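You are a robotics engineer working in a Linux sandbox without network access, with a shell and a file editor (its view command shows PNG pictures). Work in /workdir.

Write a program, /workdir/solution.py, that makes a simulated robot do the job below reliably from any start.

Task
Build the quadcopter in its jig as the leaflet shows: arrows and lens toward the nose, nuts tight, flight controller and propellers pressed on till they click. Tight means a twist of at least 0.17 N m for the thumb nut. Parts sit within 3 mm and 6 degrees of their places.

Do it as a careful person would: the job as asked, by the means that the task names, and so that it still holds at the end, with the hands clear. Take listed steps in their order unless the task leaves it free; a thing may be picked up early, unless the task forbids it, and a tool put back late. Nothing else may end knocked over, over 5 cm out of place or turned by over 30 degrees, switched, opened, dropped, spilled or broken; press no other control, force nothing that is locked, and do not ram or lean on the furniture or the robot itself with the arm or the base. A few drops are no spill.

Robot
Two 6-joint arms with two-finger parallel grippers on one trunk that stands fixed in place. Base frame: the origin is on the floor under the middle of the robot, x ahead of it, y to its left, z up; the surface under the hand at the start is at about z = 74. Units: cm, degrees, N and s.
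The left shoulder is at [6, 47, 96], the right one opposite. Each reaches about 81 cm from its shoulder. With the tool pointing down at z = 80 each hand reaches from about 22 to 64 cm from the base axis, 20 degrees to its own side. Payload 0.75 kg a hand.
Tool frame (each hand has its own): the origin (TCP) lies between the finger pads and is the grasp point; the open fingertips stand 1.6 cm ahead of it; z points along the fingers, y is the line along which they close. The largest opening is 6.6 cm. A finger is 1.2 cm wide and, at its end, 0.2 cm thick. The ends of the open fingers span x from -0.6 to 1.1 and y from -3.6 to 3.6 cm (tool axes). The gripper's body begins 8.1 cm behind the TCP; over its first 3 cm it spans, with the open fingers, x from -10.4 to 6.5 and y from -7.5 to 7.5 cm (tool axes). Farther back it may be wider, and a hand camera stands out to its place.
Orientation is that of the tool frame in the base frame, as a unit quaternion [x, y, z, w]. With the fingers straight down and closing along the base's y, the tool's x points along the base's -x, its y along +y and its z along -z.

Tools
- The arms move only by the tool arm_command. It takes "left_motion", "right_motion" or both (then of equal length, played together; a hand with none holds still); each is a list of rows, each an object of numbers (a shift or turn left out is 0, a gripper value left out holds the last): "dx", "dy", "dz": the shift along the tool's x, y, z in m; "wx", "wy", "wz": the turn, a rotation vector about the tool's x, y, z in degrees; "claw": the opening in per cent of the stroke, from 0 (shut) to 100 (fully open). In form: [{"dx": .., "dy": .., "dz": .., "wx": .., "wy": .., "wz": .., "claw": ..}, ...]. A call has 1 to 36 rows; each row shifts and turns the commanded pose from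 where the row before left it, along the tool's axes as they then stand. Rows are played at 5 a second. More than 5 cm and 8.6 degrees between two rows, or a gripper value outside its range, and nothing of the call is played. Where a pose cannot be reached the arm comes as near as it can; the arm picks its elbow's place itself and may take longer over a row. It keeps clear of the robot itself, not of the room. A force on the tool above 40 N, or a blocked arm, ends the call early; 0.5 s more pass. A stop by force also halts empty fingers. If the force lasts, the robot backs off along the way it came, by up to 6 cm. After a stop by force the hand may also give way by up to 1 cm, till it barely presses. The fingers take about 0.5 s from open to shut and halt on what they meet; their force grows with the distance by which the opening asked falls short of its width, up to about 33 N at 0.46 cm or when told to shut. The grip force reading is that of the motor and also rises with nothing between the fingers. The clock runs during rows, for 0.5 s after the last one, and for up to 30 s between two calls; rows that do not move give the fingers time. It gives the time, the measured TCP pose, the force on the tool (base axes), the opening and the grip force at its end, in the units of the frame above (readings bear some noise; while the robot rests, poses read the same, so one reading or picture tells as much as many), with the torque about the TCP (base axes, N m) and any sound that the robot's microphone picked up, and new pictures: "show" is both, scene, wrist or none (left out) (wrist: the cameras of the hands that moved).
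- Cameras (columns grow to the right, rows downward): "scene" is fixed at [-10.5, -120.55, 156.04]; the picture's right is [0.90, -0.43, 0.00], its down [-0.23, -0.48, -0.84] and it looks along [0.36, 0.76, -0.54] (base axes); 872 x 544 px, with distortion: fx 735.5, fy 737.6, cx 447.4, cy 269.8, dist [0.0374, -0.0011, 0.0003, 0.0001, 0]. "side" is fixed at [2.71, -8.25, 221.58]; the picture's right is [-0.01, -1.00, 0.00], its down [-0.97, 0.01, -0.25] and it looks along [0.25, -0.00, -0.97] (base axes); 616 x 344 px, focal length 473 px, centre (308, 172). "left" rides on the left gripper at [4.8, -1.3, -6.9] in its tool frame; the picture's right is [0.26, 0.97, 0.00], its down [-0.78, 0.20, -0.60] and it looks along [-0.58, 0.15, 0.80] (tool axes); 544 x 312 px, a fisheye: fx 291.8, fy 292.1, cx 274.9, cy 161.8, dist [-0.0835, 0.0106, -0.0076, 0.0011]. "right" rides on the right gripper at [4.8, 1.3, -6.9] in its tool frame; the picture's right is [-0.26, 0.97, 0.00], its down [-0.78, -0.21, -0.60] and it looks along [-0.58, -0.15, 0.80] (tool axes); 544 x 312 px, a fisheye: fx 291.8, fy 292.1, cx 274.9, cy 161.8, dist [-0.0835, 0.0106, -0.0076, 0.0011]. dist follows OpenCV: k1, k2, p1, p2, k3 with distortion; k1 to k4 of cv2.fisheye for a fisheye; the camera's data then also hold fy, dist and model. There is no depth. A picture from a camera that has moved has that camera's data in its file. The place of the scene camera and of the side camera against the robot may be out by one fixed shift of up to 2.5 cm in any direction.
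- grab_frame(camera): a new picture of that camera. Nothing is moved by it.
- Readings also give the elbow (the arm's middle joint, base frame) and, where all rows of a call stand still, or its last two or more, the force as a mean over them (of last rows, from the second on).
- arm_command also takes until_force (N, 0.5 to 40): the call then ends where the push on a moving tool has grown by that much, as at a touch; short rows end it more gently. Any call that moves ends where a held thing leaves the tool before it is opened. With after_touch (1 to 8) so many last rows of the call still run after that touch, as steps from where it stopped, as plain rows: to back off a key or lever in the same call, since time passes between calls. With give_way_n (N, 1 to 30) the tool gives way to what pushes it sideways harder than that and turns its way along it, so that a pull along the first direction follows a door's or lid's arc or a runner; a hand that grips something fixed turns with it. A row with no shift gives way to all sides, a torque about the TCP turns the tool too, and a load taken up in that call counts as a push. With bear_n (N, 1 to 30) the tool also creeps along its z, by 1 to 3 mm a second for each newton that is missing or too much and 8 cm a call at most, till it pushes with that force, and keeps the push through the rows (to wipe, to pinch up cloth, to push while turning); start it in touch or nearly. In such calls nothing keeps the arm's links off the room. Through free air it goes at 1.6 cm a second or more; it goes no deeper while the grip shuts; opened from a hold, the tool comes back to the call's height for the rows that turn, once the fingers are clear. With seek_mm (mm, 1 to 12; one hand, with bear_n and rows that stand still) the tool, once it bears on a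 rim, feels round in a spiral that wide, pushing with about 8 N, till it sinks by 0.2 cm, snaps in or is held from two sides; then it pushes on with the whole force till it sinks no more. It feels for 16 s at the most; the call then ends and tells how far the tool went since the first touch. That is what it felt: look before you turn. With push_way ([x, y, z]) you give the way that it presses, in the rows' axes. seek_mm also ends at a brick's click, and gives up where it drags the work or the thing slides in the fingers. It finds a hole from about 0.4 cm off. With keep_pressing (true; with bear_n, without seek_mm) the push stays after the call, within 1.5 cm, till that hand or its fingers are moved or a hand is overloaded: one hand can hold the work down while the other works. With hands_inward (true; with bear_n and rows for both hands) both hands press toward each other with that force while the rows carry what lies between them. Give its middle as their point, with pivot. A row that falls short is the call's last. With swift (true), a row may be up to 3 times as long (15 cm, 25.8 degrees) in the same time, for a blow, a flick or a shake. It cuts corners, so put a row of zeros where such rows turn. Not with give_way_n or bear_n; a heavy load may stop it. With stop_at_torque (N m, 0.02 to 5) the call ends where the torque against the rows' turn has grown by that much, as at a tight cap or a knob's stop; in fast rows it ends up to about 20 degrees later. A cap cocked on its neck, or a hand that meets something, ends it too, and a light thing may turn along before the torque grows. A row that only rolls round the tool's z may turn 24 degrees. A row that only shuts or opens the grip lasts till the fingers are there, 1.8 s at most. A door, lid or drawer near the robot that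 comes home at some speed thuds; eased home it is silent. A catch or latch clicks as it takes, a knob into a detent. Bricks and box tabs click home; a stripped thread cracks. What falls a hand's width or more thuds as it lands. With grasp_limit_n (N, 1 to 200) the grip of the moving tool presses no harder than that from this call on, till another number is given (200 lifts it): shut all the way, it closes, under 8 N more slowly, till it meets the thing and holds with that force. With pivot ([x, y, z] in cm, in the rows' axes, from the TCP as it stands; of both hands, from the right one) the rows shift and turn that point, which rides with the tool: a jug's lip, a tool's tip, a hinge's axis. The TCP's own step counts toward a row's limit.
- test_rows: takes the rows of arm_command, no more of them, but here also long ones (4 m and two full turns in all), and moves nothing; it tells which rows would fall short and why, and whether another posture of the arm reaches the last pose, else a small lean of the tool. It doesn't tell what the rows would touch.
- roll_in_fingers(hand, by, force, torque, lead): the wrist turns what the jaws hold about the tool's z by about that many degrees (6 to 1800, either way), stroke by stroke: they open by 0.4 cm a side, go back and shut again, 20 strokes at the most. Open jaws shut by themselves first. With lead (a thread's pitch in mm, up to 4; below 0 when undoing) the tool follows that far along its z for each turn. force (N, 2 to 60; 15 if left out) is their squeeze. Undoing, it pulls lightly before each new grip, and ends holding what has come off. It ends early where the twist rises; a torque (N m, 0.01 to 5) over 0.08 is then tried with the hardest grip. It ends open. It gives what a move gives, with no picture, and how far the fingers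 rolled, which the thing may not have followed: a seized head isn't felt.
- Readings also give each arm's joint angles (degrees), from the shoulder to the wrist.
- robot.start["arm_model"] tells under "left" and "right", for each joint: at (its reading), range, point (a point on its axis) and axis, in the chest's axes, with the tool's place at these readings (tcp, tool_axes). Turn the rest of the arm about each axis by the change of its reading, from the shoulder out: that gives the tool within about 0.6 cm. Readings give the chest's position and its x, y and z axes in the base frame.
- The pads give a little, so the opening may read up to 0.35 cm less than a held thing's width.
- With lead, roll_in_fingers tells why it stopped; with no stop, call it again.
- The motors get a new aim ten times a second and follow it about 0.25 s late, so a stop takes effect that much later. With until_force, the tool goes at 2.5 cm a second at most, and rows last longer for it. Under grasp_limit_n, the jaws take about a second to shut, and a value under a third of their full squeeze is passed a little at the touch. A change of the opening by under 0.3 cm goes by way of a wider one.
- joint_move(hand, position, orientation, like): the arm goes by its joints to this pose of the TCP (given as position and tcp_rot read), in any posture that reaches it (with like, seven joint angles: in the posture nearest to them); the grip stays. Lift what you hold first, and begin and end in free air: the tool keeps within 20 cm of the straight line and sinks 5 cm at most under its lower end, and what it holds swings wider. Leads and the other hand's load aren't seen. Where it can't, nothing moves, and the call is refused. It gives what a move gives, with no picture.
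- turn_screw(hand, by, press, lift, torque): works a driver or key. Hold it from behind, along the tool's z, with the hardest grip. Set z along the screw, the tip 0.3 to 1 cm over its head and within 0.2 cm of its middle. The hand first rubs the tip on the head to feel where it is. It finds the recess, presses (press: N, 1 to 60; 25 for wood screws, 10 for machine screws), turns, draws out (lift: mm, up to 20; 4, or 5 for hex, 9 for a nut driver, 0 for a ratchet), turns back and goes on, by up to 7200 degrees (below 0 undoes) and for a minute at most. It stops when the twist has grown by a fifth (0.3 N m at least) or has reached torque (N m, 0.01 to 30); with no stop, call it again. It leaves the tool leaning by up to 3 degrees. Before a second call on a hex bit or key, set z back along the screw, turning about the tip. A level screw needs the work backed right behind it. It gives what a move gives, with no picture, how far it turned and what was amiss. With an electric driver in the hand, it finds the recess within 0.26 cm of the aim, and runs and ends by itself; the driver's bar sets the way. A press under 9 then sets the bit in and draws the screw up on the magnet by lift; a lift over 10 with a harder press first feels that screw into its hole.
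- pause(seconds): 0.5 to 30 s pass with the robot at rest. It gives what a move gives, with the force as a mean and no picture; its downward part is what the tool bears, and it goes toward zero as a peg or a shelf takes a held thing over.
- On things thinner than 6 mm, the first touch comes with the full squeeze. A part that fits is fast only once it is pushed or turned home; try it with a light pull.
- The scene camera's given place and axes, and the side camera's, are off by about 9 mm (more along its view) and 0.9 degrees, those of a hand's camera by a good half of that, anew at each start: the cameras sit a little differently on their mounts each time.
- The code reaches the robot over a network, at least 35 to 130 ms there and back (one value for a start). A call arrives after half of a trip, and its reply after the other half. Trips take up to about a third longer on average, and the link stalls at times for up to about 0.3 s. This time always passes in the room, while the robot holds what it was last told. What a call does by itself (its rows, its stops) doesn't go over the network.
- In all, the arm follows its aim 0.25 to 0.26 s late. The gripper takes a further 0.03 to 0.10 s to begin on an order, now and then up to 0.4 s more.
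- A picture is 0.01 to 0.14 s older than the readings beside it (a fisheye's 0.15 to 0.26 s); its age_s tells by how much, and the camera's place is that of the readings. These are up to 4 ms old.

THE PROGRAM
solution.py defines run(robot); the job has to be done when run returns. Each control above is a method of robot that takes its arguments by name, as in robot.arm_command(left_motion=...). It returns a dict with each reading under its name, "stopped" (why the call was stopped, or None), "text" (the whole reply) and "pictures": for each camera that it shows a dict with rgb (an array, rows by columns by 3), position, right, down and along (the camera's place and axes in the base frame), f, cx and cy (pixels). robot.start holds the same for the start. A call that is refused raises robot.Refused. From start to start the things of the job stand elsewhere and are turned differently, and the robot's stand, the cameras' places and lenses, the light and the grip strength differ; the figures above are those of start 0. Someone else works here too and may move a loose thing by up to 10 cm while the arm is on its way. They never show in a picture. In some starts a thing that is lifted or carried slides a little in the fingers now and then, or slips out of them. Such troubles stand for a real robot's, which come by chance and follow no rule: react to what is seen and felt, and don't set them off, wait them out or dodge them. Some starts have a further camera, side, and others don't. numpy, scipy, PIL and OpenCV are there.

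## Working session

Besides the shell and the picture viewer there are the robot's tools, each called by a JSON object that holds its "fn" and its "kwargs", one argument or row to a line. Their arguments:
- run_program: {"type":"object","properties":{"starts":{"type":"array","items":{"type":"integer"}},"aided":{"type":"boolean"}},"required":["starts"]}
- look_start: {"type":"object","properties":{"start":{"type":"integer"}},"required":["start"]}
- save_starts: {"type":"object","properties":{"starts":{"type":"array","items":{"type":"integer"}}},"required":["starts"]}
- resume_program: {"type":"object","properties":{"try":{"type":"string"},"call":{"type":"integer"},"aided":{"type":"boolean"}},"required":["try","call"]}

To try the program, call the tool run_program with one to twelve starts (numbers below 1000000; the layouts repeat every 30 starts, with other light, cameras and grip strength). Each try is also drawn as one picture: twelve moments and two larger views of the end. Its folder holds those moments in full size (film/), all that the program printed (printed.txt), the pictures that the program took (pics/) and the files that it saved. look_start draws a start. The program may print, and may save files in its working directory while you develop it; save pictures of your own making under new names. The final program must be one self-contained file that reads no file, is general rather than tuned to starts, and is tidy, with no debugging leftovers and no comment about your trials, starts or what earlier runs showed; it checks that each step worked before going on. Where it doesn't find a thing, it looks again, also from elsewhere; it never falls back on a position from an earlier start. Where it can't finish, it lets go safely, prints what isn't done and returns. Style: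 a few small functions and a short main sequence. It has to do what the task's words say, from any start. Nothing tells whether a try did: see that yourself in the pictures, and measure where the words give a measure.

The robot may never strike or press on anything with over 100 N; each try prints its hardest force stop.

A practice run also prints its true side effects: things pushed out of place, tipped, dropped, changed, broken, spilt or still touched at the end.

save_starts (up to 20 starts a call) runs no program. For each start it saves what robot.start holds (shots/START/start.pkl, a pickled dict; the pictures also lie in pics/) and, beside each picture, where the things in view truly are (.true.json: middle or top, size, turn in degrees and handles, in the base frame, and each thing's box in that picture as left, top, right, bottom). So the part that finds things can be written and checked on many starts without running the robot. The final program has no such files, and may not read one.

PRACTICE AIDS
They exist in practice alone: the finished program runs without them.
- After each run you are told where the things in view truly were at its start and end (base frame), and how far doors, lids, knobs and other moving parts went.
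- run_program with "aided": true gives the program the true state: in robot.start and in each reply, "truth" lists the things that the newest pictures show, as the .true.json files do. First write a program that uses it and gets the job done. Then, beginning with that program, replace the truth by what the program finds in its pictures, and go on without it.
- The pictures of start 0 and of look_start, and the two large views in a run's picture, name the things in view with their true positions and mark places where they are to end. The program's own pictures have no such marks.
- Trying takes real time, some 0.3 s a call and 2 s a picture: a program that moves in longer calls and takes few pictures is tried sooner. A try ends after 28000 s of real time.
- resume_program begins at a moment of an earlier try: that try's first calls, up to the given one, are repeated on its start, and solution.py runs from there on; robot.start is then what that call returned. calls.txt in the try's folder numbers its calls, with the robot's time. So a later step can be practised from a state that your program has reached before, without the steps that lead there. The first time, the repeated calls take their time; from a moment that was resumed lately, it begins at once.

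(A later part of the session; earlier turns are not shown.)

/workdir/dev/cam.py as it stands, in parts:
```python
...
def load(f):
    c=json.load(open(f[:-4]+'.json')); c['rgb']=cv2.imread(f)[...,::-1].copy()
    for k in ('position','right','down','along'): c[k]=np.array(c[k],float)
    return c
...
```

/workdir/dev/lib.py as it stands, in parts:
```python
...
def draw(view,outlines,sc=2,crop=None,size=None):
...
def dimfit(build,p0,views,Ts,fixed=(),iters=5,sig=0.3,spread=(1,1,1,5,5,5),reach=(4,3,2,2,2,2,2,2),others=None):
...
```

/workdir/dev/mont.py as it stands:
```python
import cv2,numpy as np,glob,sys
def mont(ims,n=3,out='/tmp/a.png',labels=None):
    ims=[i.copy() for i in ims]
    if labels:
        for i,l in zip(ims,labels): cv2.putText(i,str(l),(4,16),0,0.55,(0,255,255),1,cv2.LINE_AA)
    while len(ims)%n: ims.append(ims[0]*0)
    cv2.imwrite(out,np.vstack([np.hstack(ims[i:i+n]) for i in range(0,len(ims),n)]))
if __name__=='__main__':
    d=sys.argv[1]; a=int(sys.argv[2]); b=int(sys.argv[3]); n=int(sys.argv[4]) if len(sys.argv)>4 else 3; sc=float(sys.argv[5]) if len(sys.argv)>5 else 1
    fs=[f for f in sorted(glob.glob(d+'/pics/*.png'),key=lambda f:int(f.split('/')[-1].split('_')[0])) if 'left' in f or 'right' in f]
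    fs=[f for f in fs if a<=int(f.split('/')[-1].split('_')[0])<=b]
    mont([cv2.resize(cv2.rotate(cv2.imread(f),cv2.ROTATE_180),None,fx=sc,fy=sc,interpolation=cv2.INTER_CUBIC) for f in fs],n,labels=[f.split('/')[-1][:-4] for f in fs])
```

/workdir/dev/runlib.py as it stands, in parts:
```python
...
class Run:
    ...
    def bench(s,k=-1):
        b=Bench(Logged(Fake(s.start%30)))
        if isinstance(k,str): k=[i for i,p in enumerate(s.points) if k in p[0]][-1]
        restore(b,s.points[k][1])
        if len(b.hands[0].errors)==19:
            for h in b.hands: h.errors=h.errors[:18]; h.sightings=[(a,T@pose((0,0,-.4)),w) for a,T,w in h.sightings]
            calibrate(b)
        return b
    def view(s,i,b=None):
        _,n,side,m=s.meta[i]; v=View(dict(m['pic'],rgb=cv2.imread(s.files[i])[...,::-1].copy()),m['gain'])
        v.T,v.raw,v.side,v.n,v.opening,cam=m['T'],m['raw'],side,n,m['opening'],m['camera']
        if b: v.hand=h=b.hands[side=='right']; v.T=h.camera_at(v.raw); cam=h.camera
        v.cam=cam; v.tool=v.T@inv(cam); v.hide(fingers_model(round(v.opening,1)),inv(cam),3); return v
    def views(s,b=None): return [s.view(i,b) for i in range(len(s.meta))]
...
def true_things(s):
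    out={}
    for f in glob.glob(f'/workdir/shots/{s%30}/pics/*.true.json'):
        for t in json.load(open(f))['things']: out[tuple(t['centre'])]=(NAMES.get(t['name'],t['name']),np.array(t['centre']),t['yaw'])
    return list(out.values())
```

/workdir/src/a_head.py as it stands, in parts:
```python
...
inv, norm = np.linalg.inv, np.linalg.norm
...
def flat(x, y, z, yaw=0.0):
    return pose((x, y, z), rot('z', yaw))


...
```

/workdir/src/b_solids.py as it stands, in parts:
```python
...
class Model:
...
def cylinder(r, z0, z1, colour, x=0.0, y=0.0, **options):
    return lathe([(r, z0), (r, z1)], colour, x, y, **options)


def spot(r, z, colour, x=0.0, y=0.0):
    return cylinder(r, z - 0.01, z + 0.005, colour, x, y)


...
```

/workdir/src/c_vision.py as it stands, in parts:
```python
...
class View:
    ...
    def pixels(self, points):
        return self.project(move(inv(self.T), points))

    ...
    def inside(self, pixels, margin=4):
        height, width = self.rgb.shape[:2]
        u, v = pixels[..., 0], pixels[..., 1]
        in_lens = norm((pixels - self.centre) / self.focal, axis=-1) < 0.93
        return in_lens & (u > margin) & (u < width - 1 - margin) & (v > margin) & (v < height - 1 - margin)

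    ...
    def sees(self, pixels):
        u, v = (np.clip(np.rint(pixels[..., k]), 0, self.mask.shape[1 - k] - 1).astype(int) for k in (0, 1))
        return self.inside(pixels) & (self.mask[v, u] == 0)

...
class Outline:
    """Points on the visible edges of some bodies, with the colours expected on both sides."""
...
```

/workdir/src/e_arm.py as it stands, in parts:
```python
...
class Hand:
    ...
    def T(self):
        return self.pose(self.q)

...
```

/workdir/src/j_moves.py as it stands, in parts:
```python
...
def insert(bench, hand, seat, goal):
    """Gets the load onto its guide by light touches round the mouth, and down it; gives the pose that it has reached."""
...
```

```bash
cd /workdir; cat dev/x_log.py dev/x_job.py dev/x_survey.py dev/runlib.py dev/build.py dev/show.py dev/lib.py dev/t_plan.py dev/t_find.py dev/fake.py dev/sub.py dev/dims.py; ls runs
```

```text
import pickle, time, base64, zlib, traceback
np.set_printoptions(suppress=True, linewidth=200, precision=3)
LOG, POINTS, STATE = [], [], None
class Logged:
    def __init__(s, robot):
        s.r = robot; s.start = robot.start; s.Refused = robot.Refused; s.n = 0; s.t = robot.start['t']
    def __getattr__(s, name):
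        def call(**k):
            o = getattr(s.r, name)(**k); s.n += 1; s.t = o.get('t', s.t)
            LOG.append(('call', s.n, name, k, {a: b for a, b in o.items() if a != 'pictures'}))
            if o.get('stopped') and 'touch' not in o['stopped']: print('  STOPPED', s.n, name, o['stopped'][:150])
            return o
        return call
_look = Hand.look
def look(self, *a, **k):
    v = _look(self, *a, **k); v.n = self.robot.n; v.side = self.side
    LOG.append(('view', self.robot.n, self.side, dict(T=v.T, raw=v.raw, opening=self.opening, camera=self.camera, gain=v.gain, pic={a: b for a, b in self.reply['pictures'][self.side].items() if a != 'rgb'})))
    return v
Hand.look = look
_play = Hand.play
def play(self, aims, *a, **k):
    r0, a0 = self.raw, self.aim
    o = _play(self, aims, *a, **k)
    LOG.append(('play', self.robot.n, self.side, dict(raw0=r0, aim0=a0, aim=self.aim, raw=self.raw, heading=self.heading.copy(), q=self.q)))
    return o
Hand.play = play
_fit = Fit.__init__
def _name(m): return next((k for k, v in MODELS.items() if v is m), None)
def fit_init(self, view, *a, **k):
    _fit(self, view, *a, **k)
    if hasattr(view, 'n') and hasattr(self, 'last'):
        LOG.append(('fit', view.n, view.side, dict(names=[_name(m) for m, T in self.bodies], T=self.T, score=self.score, count=self.count, pixels=self.last.pixels.astype(np.float32), good=self.agreement > .4)))
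Fit.__init__ = fit_init
def state_of(bench):
    things = list(bench.things)
    if bench.jig and bench.jig not in things: things.append(bench.jig)
    def enc(x):
        if isinstance(x, Thing):
            if x not in things: things.append(x)
            return ('@thing', things.index(x))
        if isinstance(x, Hand): return ('@hand', bench.hands.index(x))
        if isinstance(x, Model): return ('@model', _name(x))
        if isinstance(x, list): return [enc(y) for y in x]
        if isinstance(x, tuple): return tuple(enc(y) for y in x)
        if isinstance(x, dict): return {k: enc(y) for k, y in x.items()}
        return x
    d = lambda o, skip: {k: enc(v) for k, v in vars(o).items() if k not in skip}
    s = dict(bench=d(bench, ('hands', 'robot', 'views')), hands=[d(h, ('robot', 'reply')) for h in bench.hands])
    s['things'] = [d(t, ()) for t in things]; s['n'] = getattr(bench.hands[0].robot, 'n', 0)
    return pickle.loads(pickle.dumps(s))
def restore(bench, s):
    things = [Thing(t['name'], t['T']) for t in s['things']]
    def dec(x):
        if isinstance(x, tuple) and len(x) == 2 and isinstance(x[0], str) and x[0][:1] == '@':
            return things[x[1]] if x[0] == '@thing' else bench.hands[x[1]] if x[0] == '@hand' else MODELS[x[1]]
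        if isinstance(x, list): return [dec(y) for y in x]
        if isinstance(x, tuple): return tuple(dec(y) for y in x)
        if isinstance(x, dict): return {k: dec(y) for k, y in x.items()}
        return x
    for o, d in [(bench, s['bench']), *zip(bench.hands, s['hands']), *zip(things, s['things'])]:
        for k, v in d.items(): setattr(o, k, dec(v))
    bench.hands[0].robot.n = s['n']
def checkpoint(bench, label):
    s = state_of(bench); POINTS.append((label, s)); print(f"[{s['n']}] t={bench.hands[0].robot.t:.0f} {label}")
def save(**more):
    pickle.dump(dict(log=LOG, points=POINTS, **more), open('log.pkl', 'wb'))
def begin(robot):
    robot = Logged(robot)
    if STATE:
        pic = dict(rgb=np.zeros((9, 9, 3), np.uint8), f=1, fy=1, cx=1, cy=1, dist=[0] * 4, right=(1, 0, 0), down=(0, 1, 0), along=(0, 0, 1), position=(0, 0, 0))
        robot.start = dict(robot.start, pictures=dict(left=pic, right=pic))
    bench = Bench(robot)
    if STATE: restore(bench, pickle.loads(zlib.decompress(base64.b64decode(STATE))))
    return robot, bench
UNTIL = 8
def run(robot):
    robot, bench = begin(robot)
    try:
        for t in bench.things:
            if t.mounted and t is not bench.jig:
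                t.T = min((g for s in SEATS if s.name == t.name for _, g in s.goals(bench.jig.T)), key=lambda g: norm(g - t.T))
        for step in STEPS[:UNTIL]:
            while seats := [seat for seat in step if SEATS.index(seat) not in bench.filled]:
                advance(bench, seats)
    except Exception:
        traceback.print_exc(file=__import__('sys').stdout)
    finally:
        save()

def run(robot):
    robot, bench = begin(robot)
    try:
        for hand in bench.hands:
            learn_arm(bench, hand)
            print(hand.side, len(hand.sightings), to_vector(bench.jig.T), robot.n, robot.t)
            way = np.sign(SHOULDERS[hand.side][1])
            for x, y in SURVEY:
                if bench.look_at(hand, np.array([x, way * y, TABLE]), 30) is None: print('no view', x, y)
        checkpoint(bench, 'survey')
    finally:
        save()
from lib import *
import os,re,json
from fake import Fake
exec(open('/workdir/dev/x_log.py').read().split('_look = ')[0]); _s=open('/workdir/dev/x_log.py').read()
exec('def _name(m): return next((k for k, v in MODELS.items() if v is m), None)\n'+_s[_s.index('def state_of'):])
class Run:
    def __init__(s,d):
        s.d=d if d.startswith('/') else sorted(glob.glob('/workdir/runs/'+d+('' if '_' in d else '_*')))[0]
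        s.data=pickle.load(open(s.d+'/log.pkl','rb')); s.log=s.data['log']; s.points=s.data['points']; s.start=int(re.search(r'start(\d+)',s.d).group(1))
        fs=[f for f in glob.glob(s.d+'/pics/*.png') if re.search(r'/\d+_(left|right).png',f) and not os.path.basename(f).startswith('000_')]
        fs.sort(key=lambda f:int(os.path.basename(f).split('_')[0])); s.meta=[e for e in s.log if e[0]=='view']
        s.files=fs[len(fs)-len(s.meta):] if len(s.meta) else []
    def bench(s,k=-1):
        b=Bench(Logged(Fake(s.start%30)))
        if isinstance(k,str): k=[i for i,p in enumerate(s.points) if k in p[0]][-1]
        restore(b,s.points[k][1])
        if len(b.hands[0].errors)==19:
            for h in b.hands: h.errors=h.errors[:18]; h.sightings=[(a,T@pose((0,0,-.4)),w) for a,T,w in h.sightings]
            calibrate(b)
        return b
    def view(s,i,b=None):
        _,n,side,m=s.meta[i]; v=View(dict(m['pic'],rgb=cv2.imread(s.files[i])[...,::-1].copy()),m['gain'])
        v.T,v.raw,v.side,v.n,v.opening,cam=m['T'],m['raw'],side,n,m['opening'],m['camera']
        if b: v.hand=h=b.hands[side=='right']; v.T=h.camera_at(v.raw); cam=h.camera
        v.cam=cam; v.tool=v.T@inv(cam); v.hide(fingers_model(round(v.opening,1)),inv(cam),3); return v
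    def views(s,b=None): return [s.view(i,b) for i in range(len(s.meta))]
    def at(s,n): return int(np.argmin([abs(e[1]-n) for e in s.meta]))
    def calls(s): return [e for e in s.log if e[0]=='call']
def image(v,sc=1): return draw(v,[],sc)
NAMES={'orange motor arm':'orange arm','silver motor arm':'silver arm','nose camera':'camera','red spacer':'spacer'}
def true_things(s):
    out={}
    for f in glob.glob(f'/workdir/shots/{s%30}/pics/*.true.json'):
        for t in json.load(open(f))['things']: out[tuple(t['centre'])]=(NAMES.get(t['name'],t['name']),np.array(t['centre']),t['yaw'])
    return list(out.values())
"""build.py [extra files] [--state file.pkl | run:label]"""
import sys,glob,pickle,zlib,base64
sys.path.insert(0,'/workdir/dev')
def source(extra=()):
    return ''.join(open(f).read() for f in sorted(glob.glob('/workdir/src/*.py')))+''.join('\n'+open(f).read() for f in extra)
if __name__=='__main__':
    a=sys.argv[1:]; st=None
    if '--state' in a:
        k=a.index('--state'); w=a[k+1]; a=a[:k]
        if w.endswith('.pkl'): st=pickle.load(open(w,'rb'))
        else:
            d,label=w.split(':'); d=sorted(glob.glob('/workdir/runs/'+d+('' if '_' in d else '_*')))[0]
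            st=[s for l,s in pickle.load(open(d+'/log.pkl','rb'))['points'] if (str(s['n'])==label if label.isdigit() else label in l)][-1]
        print('resume at call',st['n'])
    s=source(a).rstrip()+'\n'
    if st: s=s.replace('STATE = [], [], None','STATE = [], [], '+repr(base64.b64encode(zlib.compress(pickle.dumps(st)))))
    compile(s,'solution.py','exec'); open('/workdir/solution.py','w').write(s)
"""show.py run first_call last_call [cols] [scale] [-p plain] [-c crop]"""
import sys; sys.path.insert(0,'/workdir/dev')
from runlib import *
a=[x for x in sys.argv[1:] if x[0]!='-']; r=Run(a[0]); lo,hi=int(a[1]),int(a[2]); cols=int(a[3]) if len(a)>3 else 3; sc=float(a[4]) if len(a)>4 else 1.15
ims=[];lab=[]
for i,e in enumerate(r.meta):
    if not lo<=e[1]<=hi: continue
    im=cv2.resize(np.clip(cv2.imread(r.files[i])*np.float32(e[3]['gain']*np.ones(3))[::-1],0,255).astype(np.uint8),None,fx=sc,fy=sc,interpolation=cv2.INTER_CUBIC); l=f'{e[1]}{e[2][0]}'
    fits=[f[3] for f in r.log if f[0]=='fit' and f[1]==e[1]][-3:]
    for f in fits if '-p' not in sys.argv else []:
        l+=f" {f['score']:.2f}"
        for p,g in zip(f['pixels'],f['good']): cv2.circle(im,tuple(np.rint(((p+.5)*sc-.5)*16).astype(int).tolist()),11,(0,255,0) if g else (255,0,255),-1,cv2.LINE_AA,4)
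    im=im[::-1,::-1]
    if '-c' in sys.argv: im=im[int(20*sc):int(290*sc),int(135*sc):int(405*sc)]
    ims.append(im.copy()); lab.append(l)
mont(ims,cols,labels=lab)
import sys,pickle,glob,time; sys.path.insert(0,'/workdir/dev')
for _f in sorted(glob.glob('/workdir/src/*.py')): exec(compile(open(_f).read(),_f,'exec'))
from mont import mont
np.set_printoptions(suppress=True,linewidth=200,precision=3)
def finger_mask(rgbs):
    m=np.max([r.max(2) for r in rgbs],0)<95
    m=cv2.morphologyEx(m.astype(np.uint8),cv2.MORPH_CLOSE,np.ones((7,7)))
    return cv2.dilate(m,np.ones((9,9)))>0
def draw(view,outlines,sc=2,crop=None,size=None):
    im=cv2.resize(np.clip(view.rgb,0,255).astype(np.uint8)[...,::-1],None,fx=sc,fy=sc,interpolation=cv2.INTER_CUBIC)
    for o in outlines:
        if not len(o.points): continue
        off,q=o.matches(2)
        for p,d,w in zip(o.pixels,off,q):
            cv2.circle(im,tuple(np.rint(((p+.5)*sc-.5)*16).astype(int).tolist()),14,(0,255,0) if w>.2 and abs(d)<1 else (255,0,255),-1,cv2.LINE_AA,4)
    if crop is not None:
        c=np.clip(np.array(crop[:2]),crop[2],np.array([544,312])-crop[2]); x,y=((c-crop[2])*sc).astype(int); w=int(2*crop[2]*sc); im=im[y:y+w,x:x+w]
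    return im[::-1,::-1].copy()
def dimfit(build,p0,views,Ts,fixed=(),iters=5,sig=0.3,spread=(1,1,1,5,5,5),reach=(4,3,2,2,2,2,2,2),others=None):
    p=dict(p0); names=[k for k in p if k not in fixed]; Ts=list(Ts); T0=list(Ts)
    for it in range(iters):
        m=build(p); n=len(names); H=np.zeros((n+6*len(views),)*2); b=np.zeros(len(H)); dE=[]
        for k in names:
            m2=build({**p,k:p[k]+1e-3}); dE.append((np.concatenate([s2.points[s.edges] for s,s2 in zip(m.solids,m2.solids)])-m.ends))
        rs=[]
        for i,(v,T) in enumerate(zip(views,Ts)):
            o=Outline(v,[(m,T)],others[i] if others else (),2.0)
            if len(o.points)<8: H[n+6*i:n+6*i+6,n+6*i:n+6*i+6]+=np.eye(6); continue
            off,q=o.matches(reach[it]); w=q/(1+(off/(.35*reach[it]))**2)**2*.5
            J=np.zeros((len(off),len(H))); J[:,n+6*i:n+6*i+6]=o.jacobian(T)
            for j,d in enumerate(dE):
                dd=(d[o.edge,0]*(1-o.share[:,None])+d[o.edge,1]*o.share[:,None])@T[:3,:3].T
                J[:,j]=((v.pixels(o.points+dd)-o.pixels)*o.normals).sum(1)/1e-3
            H+=(J.T*w)@J; b+=(J.T*w)@off; rs.append(np.sqrt((w*off**2).sum()/w.sum()))
            P=np.array(spread,float)**-2; ii=np.arange(n+6*i,n+6*i+6); H[ii,ii]+=P; b[ii]-=P*to_vector(inv(T0[i])@T)
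        for j,k in enumerate(names): H[j,j]+=sig**-2; b[j]-=(p[k]-p0[k])/sig**2
        d=np.linalg.solve(H,b)
        for j,k in enumerate(names): p[k]+=d[j]
        Ts=[T@from_vector(d[n+6*i:n+6*i+6]) for i,T in enumerate(Ts)]
    sd=np.sqrt(np.diag(inv(H)))
    print('rms',np.mean(rs).round(3),', '.join(f'{k}={p[k]:.3f}±{sd[j]:.3f}' for j,k in enumerate(names)))
    return p,Ts

PAL=np.array([COLOURS[p[0]][:3] for p in CLASSES.values()])
def mosaic_image(m,k=1): return (m.shares[k]@PAL/np.maximum(m.shares[k].sum(-1,keepdims=True),1)).astype(np.uint8)[::-1,::-1,::-1].copy()
import sys; sys.path.insert(0,'/workdir/dev')
from runlib import *
def pick(bench,thing,grip): grip.hand.load=thing
def set_down(bench,hand,spot): hand.load.T=spot; hand.load=None
def insert(bench,hand,seat,goal): return goal
def let_go(*a): pass
def see_thing(*a): pass
def checkpoint(*a): pass
import lib; vars(lib).update(pick=pick,set_down=set_down,insert=insert,let_go=let_go,see_thing=see_thing,checkpoint=checkpoint)
for s in sys.argv[1:]:
    b=Bench(Logged(Fake(int(s)))); restore(b,pickle.load(open(f'/tmp/found{s}.pkl','rb'))); print(s,b.jig.T[:2,3]); t0=time.time()
    for step in STEPS:
        while seats := [seat for seat in step if SEATS.index(seat) not in b.filled]: advance(b, seats)
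    print(time.time()-t0)
import sys; sys.path.insert(0,'/workdir/dev')
from runlib import *
def check(b,s):
    tt=true_things(s)
    for t in b.things[1:]+b.rejected:
        c=move(t.T,(t.model.low+t.model.high)/2); m=[(norm(c-p),p,y) for n,p,y in tt if n==t.name]; d,p,y=min(m,key=lambda a:a[0]) if m else (0,c,yaw_of(t.T)-90)
        e=wrapped(yaw_of(t.T)-y-(0 if 'arm' in t.name else 90),dict(spacer=1e-3,nut=1e-3,plate=90,propeller=180).get(t.kind,360))
        rej=t in b.rejected
        if (rej and t.merit[0]>.1 and not t.fixed and all(norm(t.T[:3,3]-o.T[:3,3])>7 for o in b.things)) or (not rej and (d>1 or abs(e)>3 or t.merit[0]<.28 or '-v' in sys.argv)): print('  REJ' if rej else '     ',t.name,np.round(t.merit,2),c.round(1),'err',(c-p).round(2),round(e,1),'tilt',to_vector(inv(flat(0,0,0,yaw_of(t.T)))@t.T)[3:5].round(1))
for s in [a for a in sys.argv[1:] if a[0]!='-']:
    r=Run('009_start'+s); b=r.bench(); vs=r.views(b); b.things=[b.jig]; b.rejected=[]; t=time.time()
    m=Mosaic(vs); m.explain(*b.jig.body); [identify(b,m,vs,g,(abs(cell_centres()-(51,0))<(29,68)).all(-1)) for g in (FIXTURES,PARTS)]; f=b.things[1:]; b.bare=m.bare(); cv2.imwrite(f'/tmp/bare{s}.png',(mosaic_image(m,0)*(.4+.6*b.bare[::-1,::-1,None])).astype(np.uint8)); print(s,len(f),time.time()-t); check(b,int(s)); print('  missing',{n for n in FIXTURES+PARTS if (FIXTURES+PARTS).count(n)>[t.name for t in f].count(n)})
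    b.rejected=[]; pickle.dump(state_of(b),open(f'/tmp/found{s}.pkl','wb'))
"""kinematic stand-in for the robot, to catch plain bugs offline"""
from lib import *
class Fake:
    class Refused(Exception): pass
    def __init__(s,n=0):
        s.start=pickle.load(open(f'/workdir/shots/{n}/start.pkl','rb')); s.t=0; s.w={h:6.6 for h in SHOULDERS}
        s.q={h:np.delete(s.start[h+'_joint angles'],2)*READING_SIGNS[h] for h in SHOULDERS}
    def reply(s):
        o=dict(s.start); o['t']=s.t
        for h in SHOULDERS:
            T=forward(h,s.q[h]); o[h+'_position']=T[:3,3].round(2); o[h+'_tcp_rot']=Rotation.from_matrix(T[:3,:3]).as_quat().round(3); o[h+'_joint angles']=np.insert(s.q[h]*READING_SIGNS[h],2,0).round(1); o[h+'_width']=s.w[h]
        return o
    def arm_command(s,**k):
        for h in SHOULDERS:
            for r in k.get(h+'_motion',[]):
                s.q[h]=backward(h,forward(h,s.q[h])@from_vector(np.array([r.get(a,0) for a in 'dx dy dz wx wy wz'.split()])*(100,100,100,1,1,1))); s.t+=.2
        s.t+=.6; return s.reply()
    def joint_move(s,**k): s.t+=.8; return s.reply()
def sub(p,*pairs):
    s=open('/workdir/'+p).read()
    for a,b in zip(pairs[::2],pairs[1::2]):
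        assert a in s,a
        s=s.replace(a,b)
    open('/workdir/'+p,'w').write(s)
def between(p,a,b,new):
    s=open('/workdir/'+p).read(); i=s.index(a); j=s.index(b,i+1) if b else len(s)
    open('/workdir/'+p,'w').write(s[:i]+new+s[j:])
import sys; sys.path.insert(0,'/workdir/dev')
from runlib import *
def gather(r,name,least=.5,most=40):
    vs,Ts=[],[]
    for i,e in enumerate(r.meta):
        fits=[f[3] for f in r.log if f[0]=='fit' and f[1]==e[1] and f[3]['names']==[name]]
        if not fits or fits[-1]['score']<least: continue
        v=r.view(i); T=fits[-1]['T']
        if v.opening>1 and abs(move(inv(v.tool),T[:3,3])-(PAD_MIDDLE,0,1.1)).max()<1e-1+.25 and any(l.startswith('picked '+name) and s['n']<e[1]<s['n']+120 for l,s in r.points): continue
        vs.append(v); Ts.append(T)
    return vs,Ts
003_start0
004_start0
005_start0
006_start0
007_start0
007_start13
007_start2
008_start0
009_start0
009_start10
009_start17
009_start2
009_start22
009_start25
009_start5
009_start8
010_start0
011_start0
012_start0
013_start0
014_start0
015_start0
016_start0
017_start0
018_start0
019_start0
020_start0
021_start0
022_start0
023_start0
```

```bash
cd /workdir; cat runs/023*/printed.txt | head -80; python3 dev/show.py 023 758 800
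```

```text
  mount nut [ 36.5 -50.5] 0.0 right 0 [ 2.6 -2.6  5.7  0.   0.   0. ]
    see nut 0.56 121 [ 0.07  0.01 -0.08  0.07  0.08  0.  ]
    see nut 0.56 157 [ 0.11 -0.01 -0.24  0.03  0.28  0.  ]
    miss [-0.9  0.1 -0.1]
    see nut 0.52 188 [ 0.02 -0.01 -0.04  0.2   0.31 -0.  ]
    opening 2.07 held [ 0.07 -0.02 -0.02  0.1   0.24 -0.04]
    load [0.49, 0.51, 0.63] 124 [-0.28 -0.02  0.39  0.75 -4.37 -0.14]
[769] t=880 picked nut
    load [0.52, 0.55, 0.58] 126 [ 0.  0.  0.  0.  0. -0.]
    jig 0.87 306 [-0.05 -0.03  0.03  0.42 -0.22  0.1 ]
    lower 0.35 [-0.3  1.3  0.6] [1.4, 0.8, 1.9]
    load [0.61, 0.63] 126 [ 0.  0.  0.  0.  0. -0.]
    jig 0.88 311 [-0.03 -0.04  0.04  0.44 -0.2   0.1 ]
    lower 0.35 [0.8 0.5 0.9] [2.0, 2.0, 1.7]
    load [0.6, 0.64] 126 [0. 0. 0. 0. 0. 0.]
    jig 0.81 342 [-0.02 -0.02  0.02  0.36 -0.28  0.07]
    lower -0.35 [ 1.1 -0.5  0.8] [1.8, 0.3, 3.1]
    lower -0.60 [ 1.3 -0.4  3.1] [5.6, 2.9, 9.1]
   mouth lies deeper by 0.35
    lower -0.37 [0.4 0.7 3.9] [-3.7, -4.0, 5.8]
   attempt 0 offset [-0.1 -0.6] depth -0.02
    lower -0.37 [1.4 1.  3.6] [1.7, 0.3, 6.3]
   attempt 1 offset [-0.4 -0.4] depth 0.01
    lower -0.37 [ 2.  -0.   1.6] [1.7, 1.1, 4.1]
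    lower -0.54 [1.9 0.5 3. ] [5.9, 3.4, 7.3]
   attempt 2 offset [-0.1 -1. ] depth 0.24
[788] t=898 inserted nut
   strokes right 0 264
    see nut 0.03 163 [ 0. -0.  0.  0.  0.  0.]
Traceback (most recent call last):
  File "solution.py", line 1703, in run
    advance(bench, seats)
    ~~~~~~~^^^^^^^^^^^^^^
  File "solution.py", line 1616, in advance
    mount(bench, grip.hand, seat, goal)
    ~~~~~^^^^^^^^^^^^^^^^^^^^^^^^^^^^^^
  File "solution.py", line 1563, in mount
    hand = tighten(bench, thing, goal)
  File "solution.py", line 1517, in tighten
    raise Lost(nut, 'has come off its post')
<run_path>.Lost: a nut has come off its post
```

```bash
cd /workdir; python3 dev/show.py 023 758 800 4 1.7 -c
```

```text
(no output)
```

View /tmp/a.png

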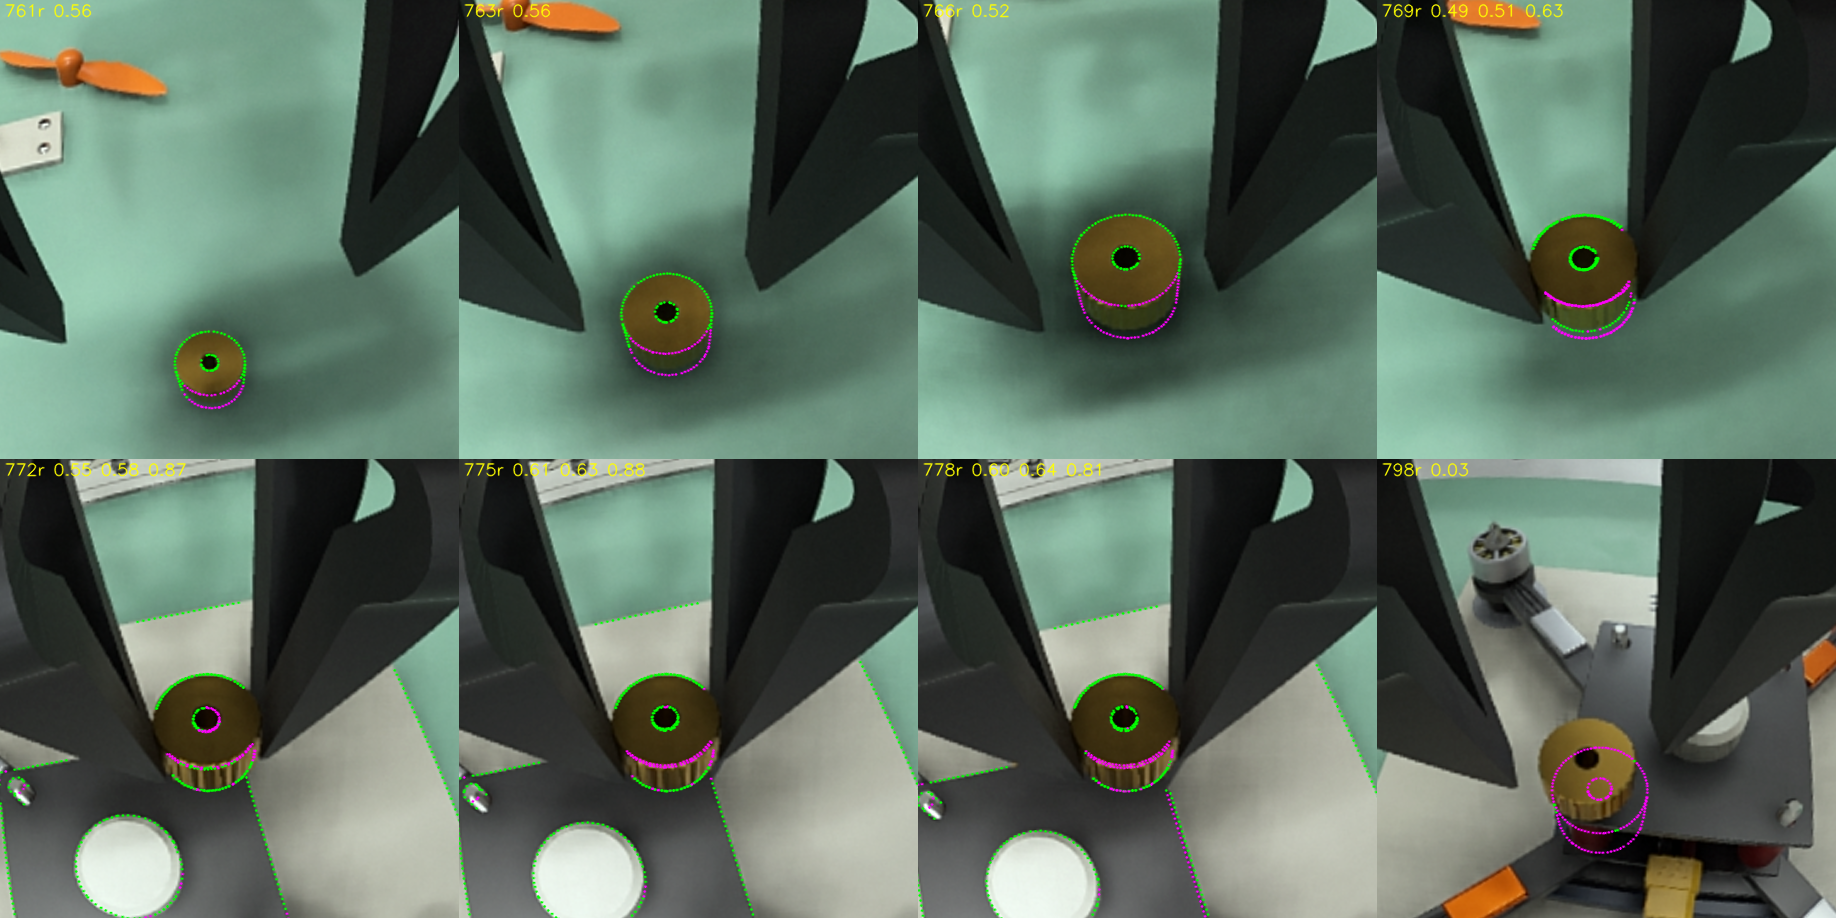

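```bash
cd /workdir; cat > /tmp/nutz.py <<'E'
import sys; sys.path.insert(0,'/workdir/dev')
from runlib import *
ims=[];lab=[]
for s in ('009_start0','009_start2','009_start5','009_start8','009_start10','009_start17','009_start22','009_start25'):
    r=Run(s); b=r.bench(); vs=r.views(b); tt=[t for t in true_things(r.start) if 'nut' in t[0]]
    c=[]
    for v in vs:
        for n,p,y in tt:
            px=v.pixels(p[None])[0]; way=v.T[:3,3]-p; d=norm(way); el=np.degrees(np.arcsin(way[2]/d))
            if v.sees(px[None])[0] and v.inside(px[None],25)[0] and el<50: c.append((d+el/2,v,px,d,el))
    for _,v,px,d,el in sorted(c,key=lambda a:a[0])[:3]:
        w=int(292*2.2/d); x,y=px.astype(int); im=np.clip(v.rgb,0,255).astype(np.uint8)[max(y-w,0):y+w,max(x-w,0):x+w,::-1]
        ims.append(cv2.resize(im,(280,280),interpolation=cv2.INTER_CUBIC)); lab.append(f'{d:.0f} el{el:.0f}')
mont(ims,6,labels=lab)
print(tt); import json; print([t for t in json.load(open('/workdir/shots/0/pics/000_scene.true.json'))['things'] if 'nut' in t['name']][0])
E
python3 /tmp/nutz.py
```

```text
Traceback (most recent call last):
  File "/tmp/nutz.py", line 14, in <module>
    mont(ims,6,labels=lab)
    ~~~~^^^^^^^^^^^^^^^^^^
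  File "/workdir/dev/mont.py", line 7, in mont
    cv2.imwrite(out,np.vstack([np.hstack(ims[i:i+n]) for i in range(0,len(ims),n)]))
                    ~~~~~~~~~^^^^^^^^^^^^^^^^^^^^^^^^^^^^^^^^^^^^^^^^^^^^^^^^^^^^^^
ValueError: need at least one array to concatenate
```

View /tmp/a.png

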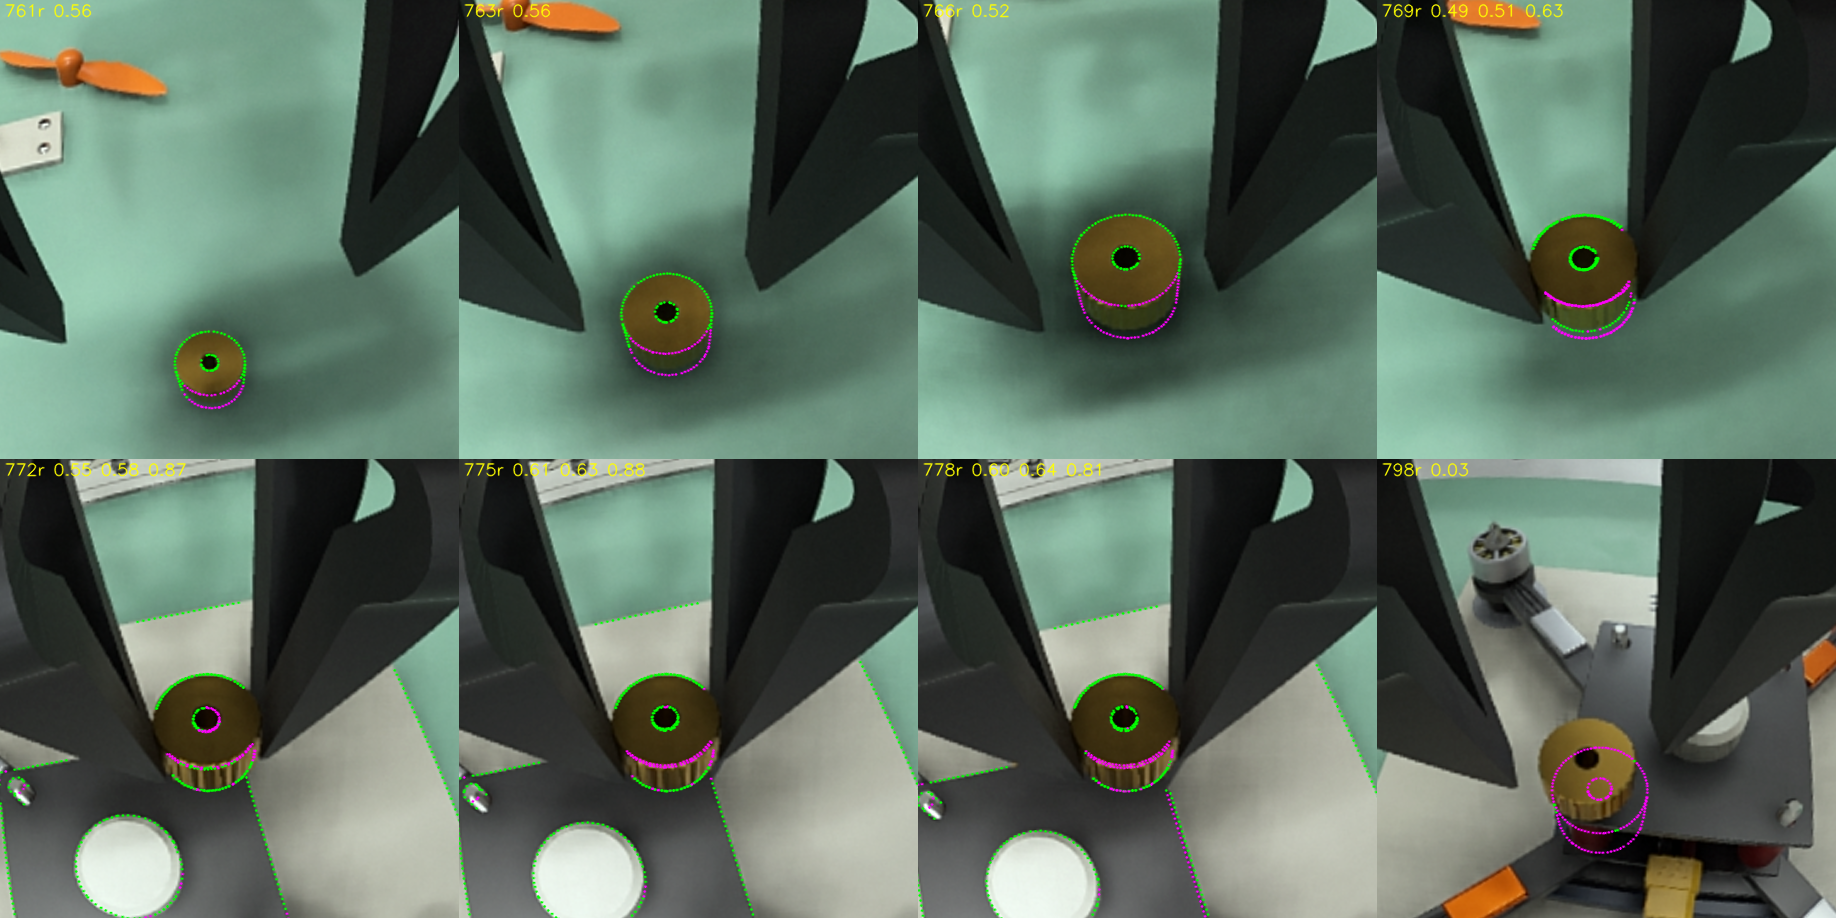

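```bash
cd /workdir; python3 - <<'E'
import json,glob
for f in glob.glob('shots/0/pics/*.true.json')[:1]:
    for t in json.load(open(f))['things']: print(t)
E
```

```text
{'name': 'orange motor arm', 'centre': [38.1, 34.8, 75.8], 'size': [13.1, 3.0, 4.7], 'yaw': 149.0, 'tilt': 7, 'foot_top_z': [72.7, 79.0], 'box': [163, 168, 192, 201]}
{'name': 'silver motor arm', 'centre': [30.1, 16.3, 76.3], 'size': [13.1, 3.0, 4.7], 'yaw': 80.0, 'tilt': 0, 'foot_top_z': [74.0, 78.7], 'box': [214, 201, 256, 214]}
{'name': 'orange motor arm', 'centre': [36.8, 18.7, 76.3], 'size': [13.1, 3.0, 4.7], 'yaw': 94.0, 'tilt': 0, 'foot_top_z': [74.0, 78.7], 'box': [214, 184, 249, 194]}
{'name': 'silver motor arm', 'centre': [48.6, 27.8, 75.8], 'size': [13.1, 3.0, 4.7], 'yaw': -101.0, 'tilt': 7, 'foot_top_z': [72.7, 79.0], 'box': [182, 149, 221, 160]}
{'name': 'power board', 'centre': [28.4, -36.1, 74.8], 'size': [6.8, 8.6, 1.6], 'yaw': 180.0, 'tilt': 0, 'foot_top_z': [74.0, 75.5], 'box': [388, 202, 417, 224]}
{'name': 'nose camera', 'centre': [64.3, -47.7, 75.4], 'size': [2.4, 3.0, 2.8], 'yaw': -128.0, 'tilt': 0, 'foot_top_z': [74.0, 76.8], 'box': [429, 98, 437, 109]}
{'name': 'red spacer', 'centre': [29.1, -14.6, 75.3], 'size': [1.3, 1.3, 2.6], 'yaw': 91.0, 'tilt': 0, 'foot_top_z': [74.0, 76.6]}
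{'name': 'red spacer', 'centre': [46.9, -24.5, 75.3], 'size': [1.3, 1.3, 2.6], 'yaw': 97.0, 'tilt': 0, 'foot_top_z': [74.0, 76.6]}
{'name': 'red spacer', 'centre': [61.3, -4.8, 75.3], 'size': [1.3, 1.3, 2.6], 'yaw': -32.0, 'tilt': 0, 'foot_top_z': [74.0, 76.6]}
{'name': 'red spacer', 'centre': [31.6, -46.4, 75.3], 'size': [1.3, 1.3, 2.6], 'yaw': 108.0, 'tilt': 0, 'foot_top_z': [74.0, 76.6]}
{'name': 'top plate', 'centre': [47.4, -60.9, 74.7], 'size': [6.8, 6.8, 1.4], 'yaw': 50.0, 'tilt': 0, 'foot_top_z': [74.0, 75.3], 'box': [463, 140, 489, 168]}
{'name': 'orange propeller', 'centre': [65.9, 20.4, 74.9], 'size': [2.0, 12.7, 1.9], 'yaw': 138.0, 'tilt': 0, 'foot_top_z': [74.0, 75.9], 'box': [213, 92, 240, 116]}
{'name': 'white propeller', 'centre': [41.0, -26.8, 74.9], 'size': [2.0, 12.7, 1.9], 'yaw': -26.0, 'tilt': 0, 'foot_top_z': [74.0, 75.9], 'box': [353, 166, 390, 183]}
{'name': 'orange propeller', 'centre': [54.6, -46.6, 74.9], 'size': [2.0, 12.7, 1.9], 'yaw': 142.0, 'tilt': 0, 'foot_top_z': [74.0, 75.9]}
{'name': 'white propeller', 'centre': [41.7, 4.8, 74.9], 'size': [2.0, 12.7, 1.9], 'yaw': 90.0, 'tilt': 0, 'foot_top_z': [74.0, 75.9], 'box': [269, 157, 275, 193]}
{'name': 'flight controller', 'centre': [33.2, -23.6, 74.6], 'size': [3.6, 3.6, 1.2], 'yaw': 28.0, 'tilt': 0, 'foot_top_z': [74.0, 75.2], 'box': [354, 191, 370, 206]}
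```

```bash
cd /workdir; ls /tmp/found*.pkl; grep -rho '"name": "[^"]*"' shots/*/pics/*.true.json | sort | uniq -c; sed -i "s/tt=\[t for t in true_things(r.start) if 'nut' in t\[0\]\]/tt=[('nut',t['T'][:3,3]+(0,0,.7),0) for t in pickle.load(open(f'\/tmp\/found{r.start}.pkl','rb'))['things'] if t['name']=='nut']/; \$d" /tmp/nutz.py; python3 /tmp/nutz.py
```

```text
/tmp/found0.pkl
/tmp/found10.pkl
/tmp/found17.pkl
/tmp/found2.pkl
/tmp/found22.pkl
/tmp/found25.pkl
/tmp/found5.pkl
/tmp/found8.pkl
    120 "name": "flight controller"
    120 "name": "nose camera"
    240 "name": "orange motor arm"
    240 "name": "orange propeller"
    120 "name": "power board"
    480 "name": "red spacer"
    240 "name": "silver motor arm"
    120 "name": "top plate"
    240 "name": "white propeller"
```

View /tmp/a.png

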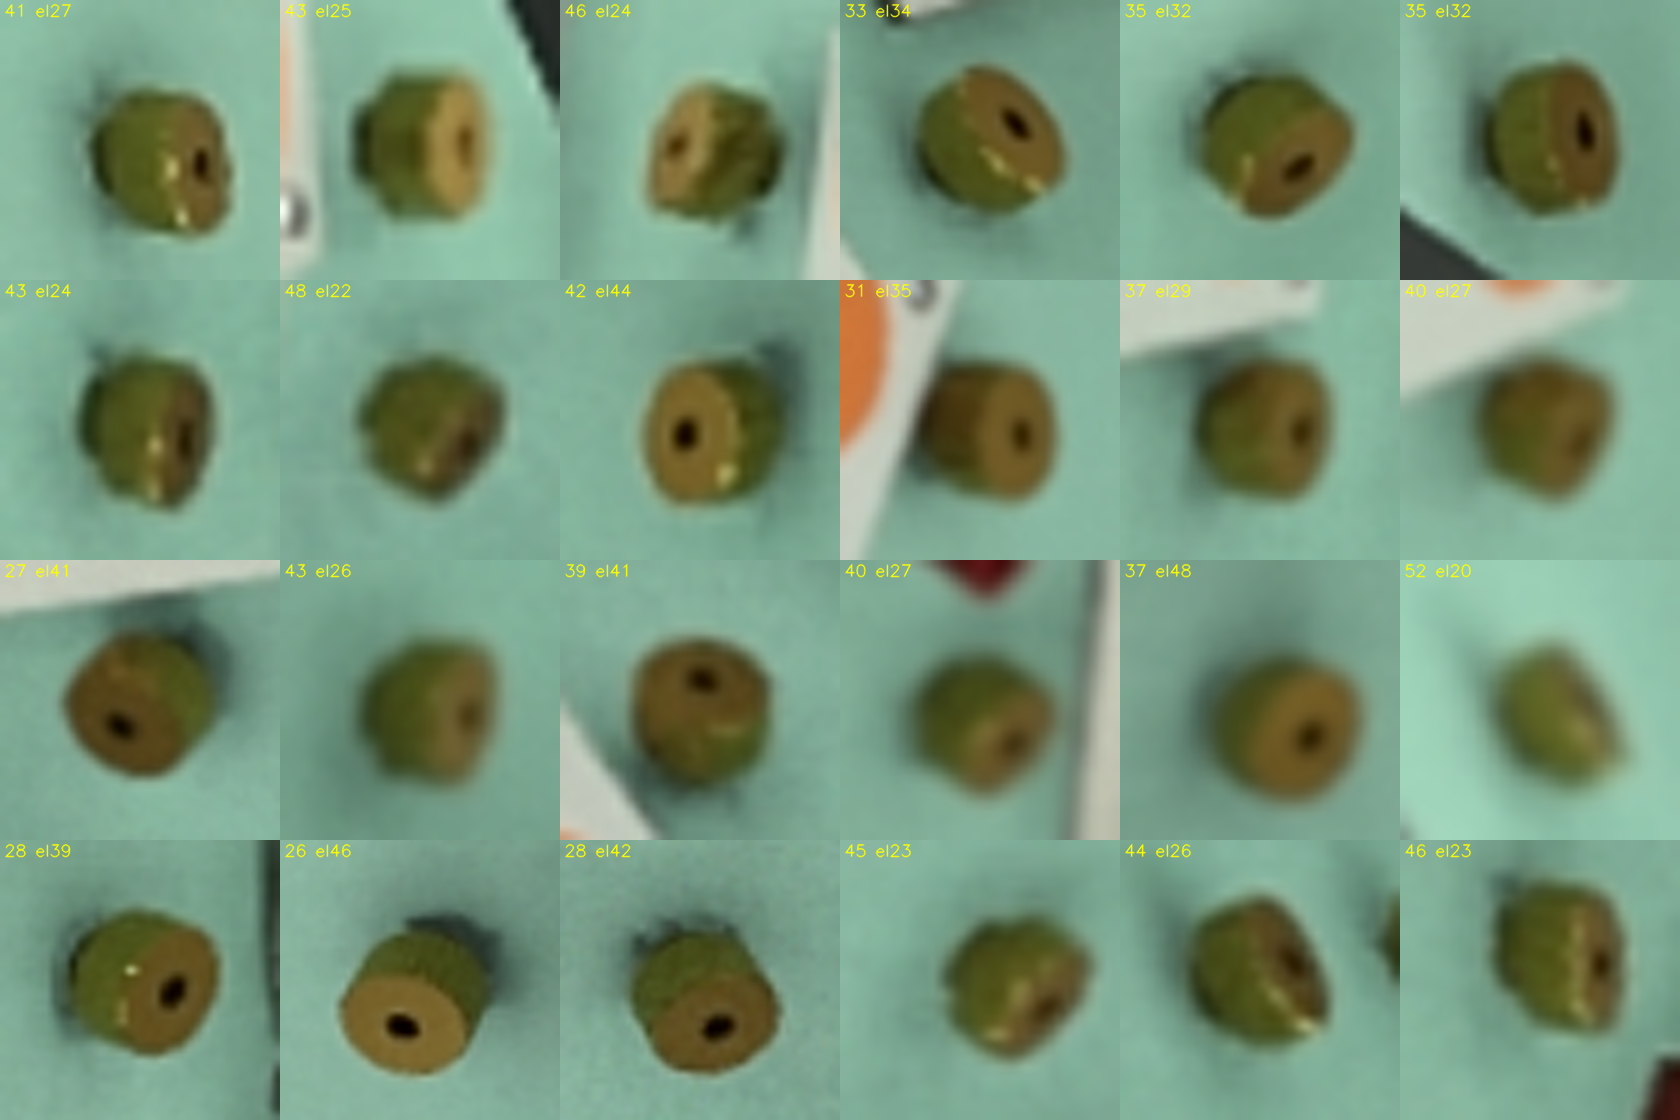

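```bash
cd /workdir; cat > /tmp/nutd.py <<'E'
import sys; sys.path.insert(0,'/workdir/dev')
from dims import *
import lib
def build(p): return Model(cylinder(p['R'],p['z0'],p['z1'],'brass'),spot(p['h'],p['z1'],'black'),cylinder(p['rc'],0,p['z0']+.01,'brass'))
vs,Ts=[],[]
for run in ('019','020','021','022','023'):
    r=Run(run)
    for i,e in enumerate(r.meta):
        fits=[f[3] for f in r.log if f[0]=='fit' and f[1]==e[1] and f[3]['names']==['nut']]
        if fits and fits[0]['score']>.4:
            v=r.view(i); T=fits[0]['T']
            if v.opening>2.5: vs.append(v); Ts.append(T)
print(len(vs),np.round([T[2,3] for T in Ts],2))
p,Ts=dimfit(build,dict(R=1.08,z0=.45,z1=1.55,h=.27,rc=.7),vs,Ts,fixed=('R','z1','rc'),spread=(1,1,1,1,1,.01),iters=7,reach=(6,4,3,2,2,2,2))
print(np.round([T[2,3] for T in Ts],2))
mont([draw(v,[Outline(v,[(build(p),T)],(),3)],4,(*v.pixels(T[None,:3,3]+(0,0,1))[0],45)) for v,T in list(zip(vs,Ts))[:15]],5)
vs,Ts=[],[]
for s in ('009_start0','009_start2','009_start17','009_start22','009_start25'):
    r=Run(s); b=r.bench(); tt=[t['T'] for t in pickle.load(open(f'/tmp/found{r.start}.pkl','rb'))['things'] if t['name']=='nut']
    for v in r.views(b):
        for T in tt:
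            px=v.pixels(T[None,:3,3])[0]; way=v.T[:3,3]-T[:3,3]; d=norm(way); el=np.degrees(np.arcsin(way[2]/d))
            if v.sees(px[None])[0] and v.inside(px[None],25)[0] and el<36 and d<46: vs.append(v); Ts.append(flat(*T[:2,3],74))
print(len(vs))
p,Ts=dimfit(build,p,vs,Ts,fixed=('R','h','rc'),spread=(1,1,1,1,1,.01),iters=7,reach=(4,3,3,2,2,2,2))
p,Ts=dimfit(build,p,vs,Ts,fixed=('R','h'),spread=(1,1,1,1,1,.01),iters=3,reach=(2,2,2,2))
E
python3 /tmp/nutd.py
```

```text
12 [80.   80.03 79.97 79.92 79.86 79.83 79.77 79.67 79.65 74.19 73.95 73.91]
rms 0.2 z0=0.398±0.040, h=0.276±0.004
[79.93 79.97 79.91 79.85 79.8  79.76 79.7  79.61 79.58 73.68 73.76 73.81]
13
rms 0.241 z0=0.336±0.180, z1=1.577±0.175
rms 0.227 z0=0.327±0.180, z1=1.575±0.175, rc=0.700±0.300
```

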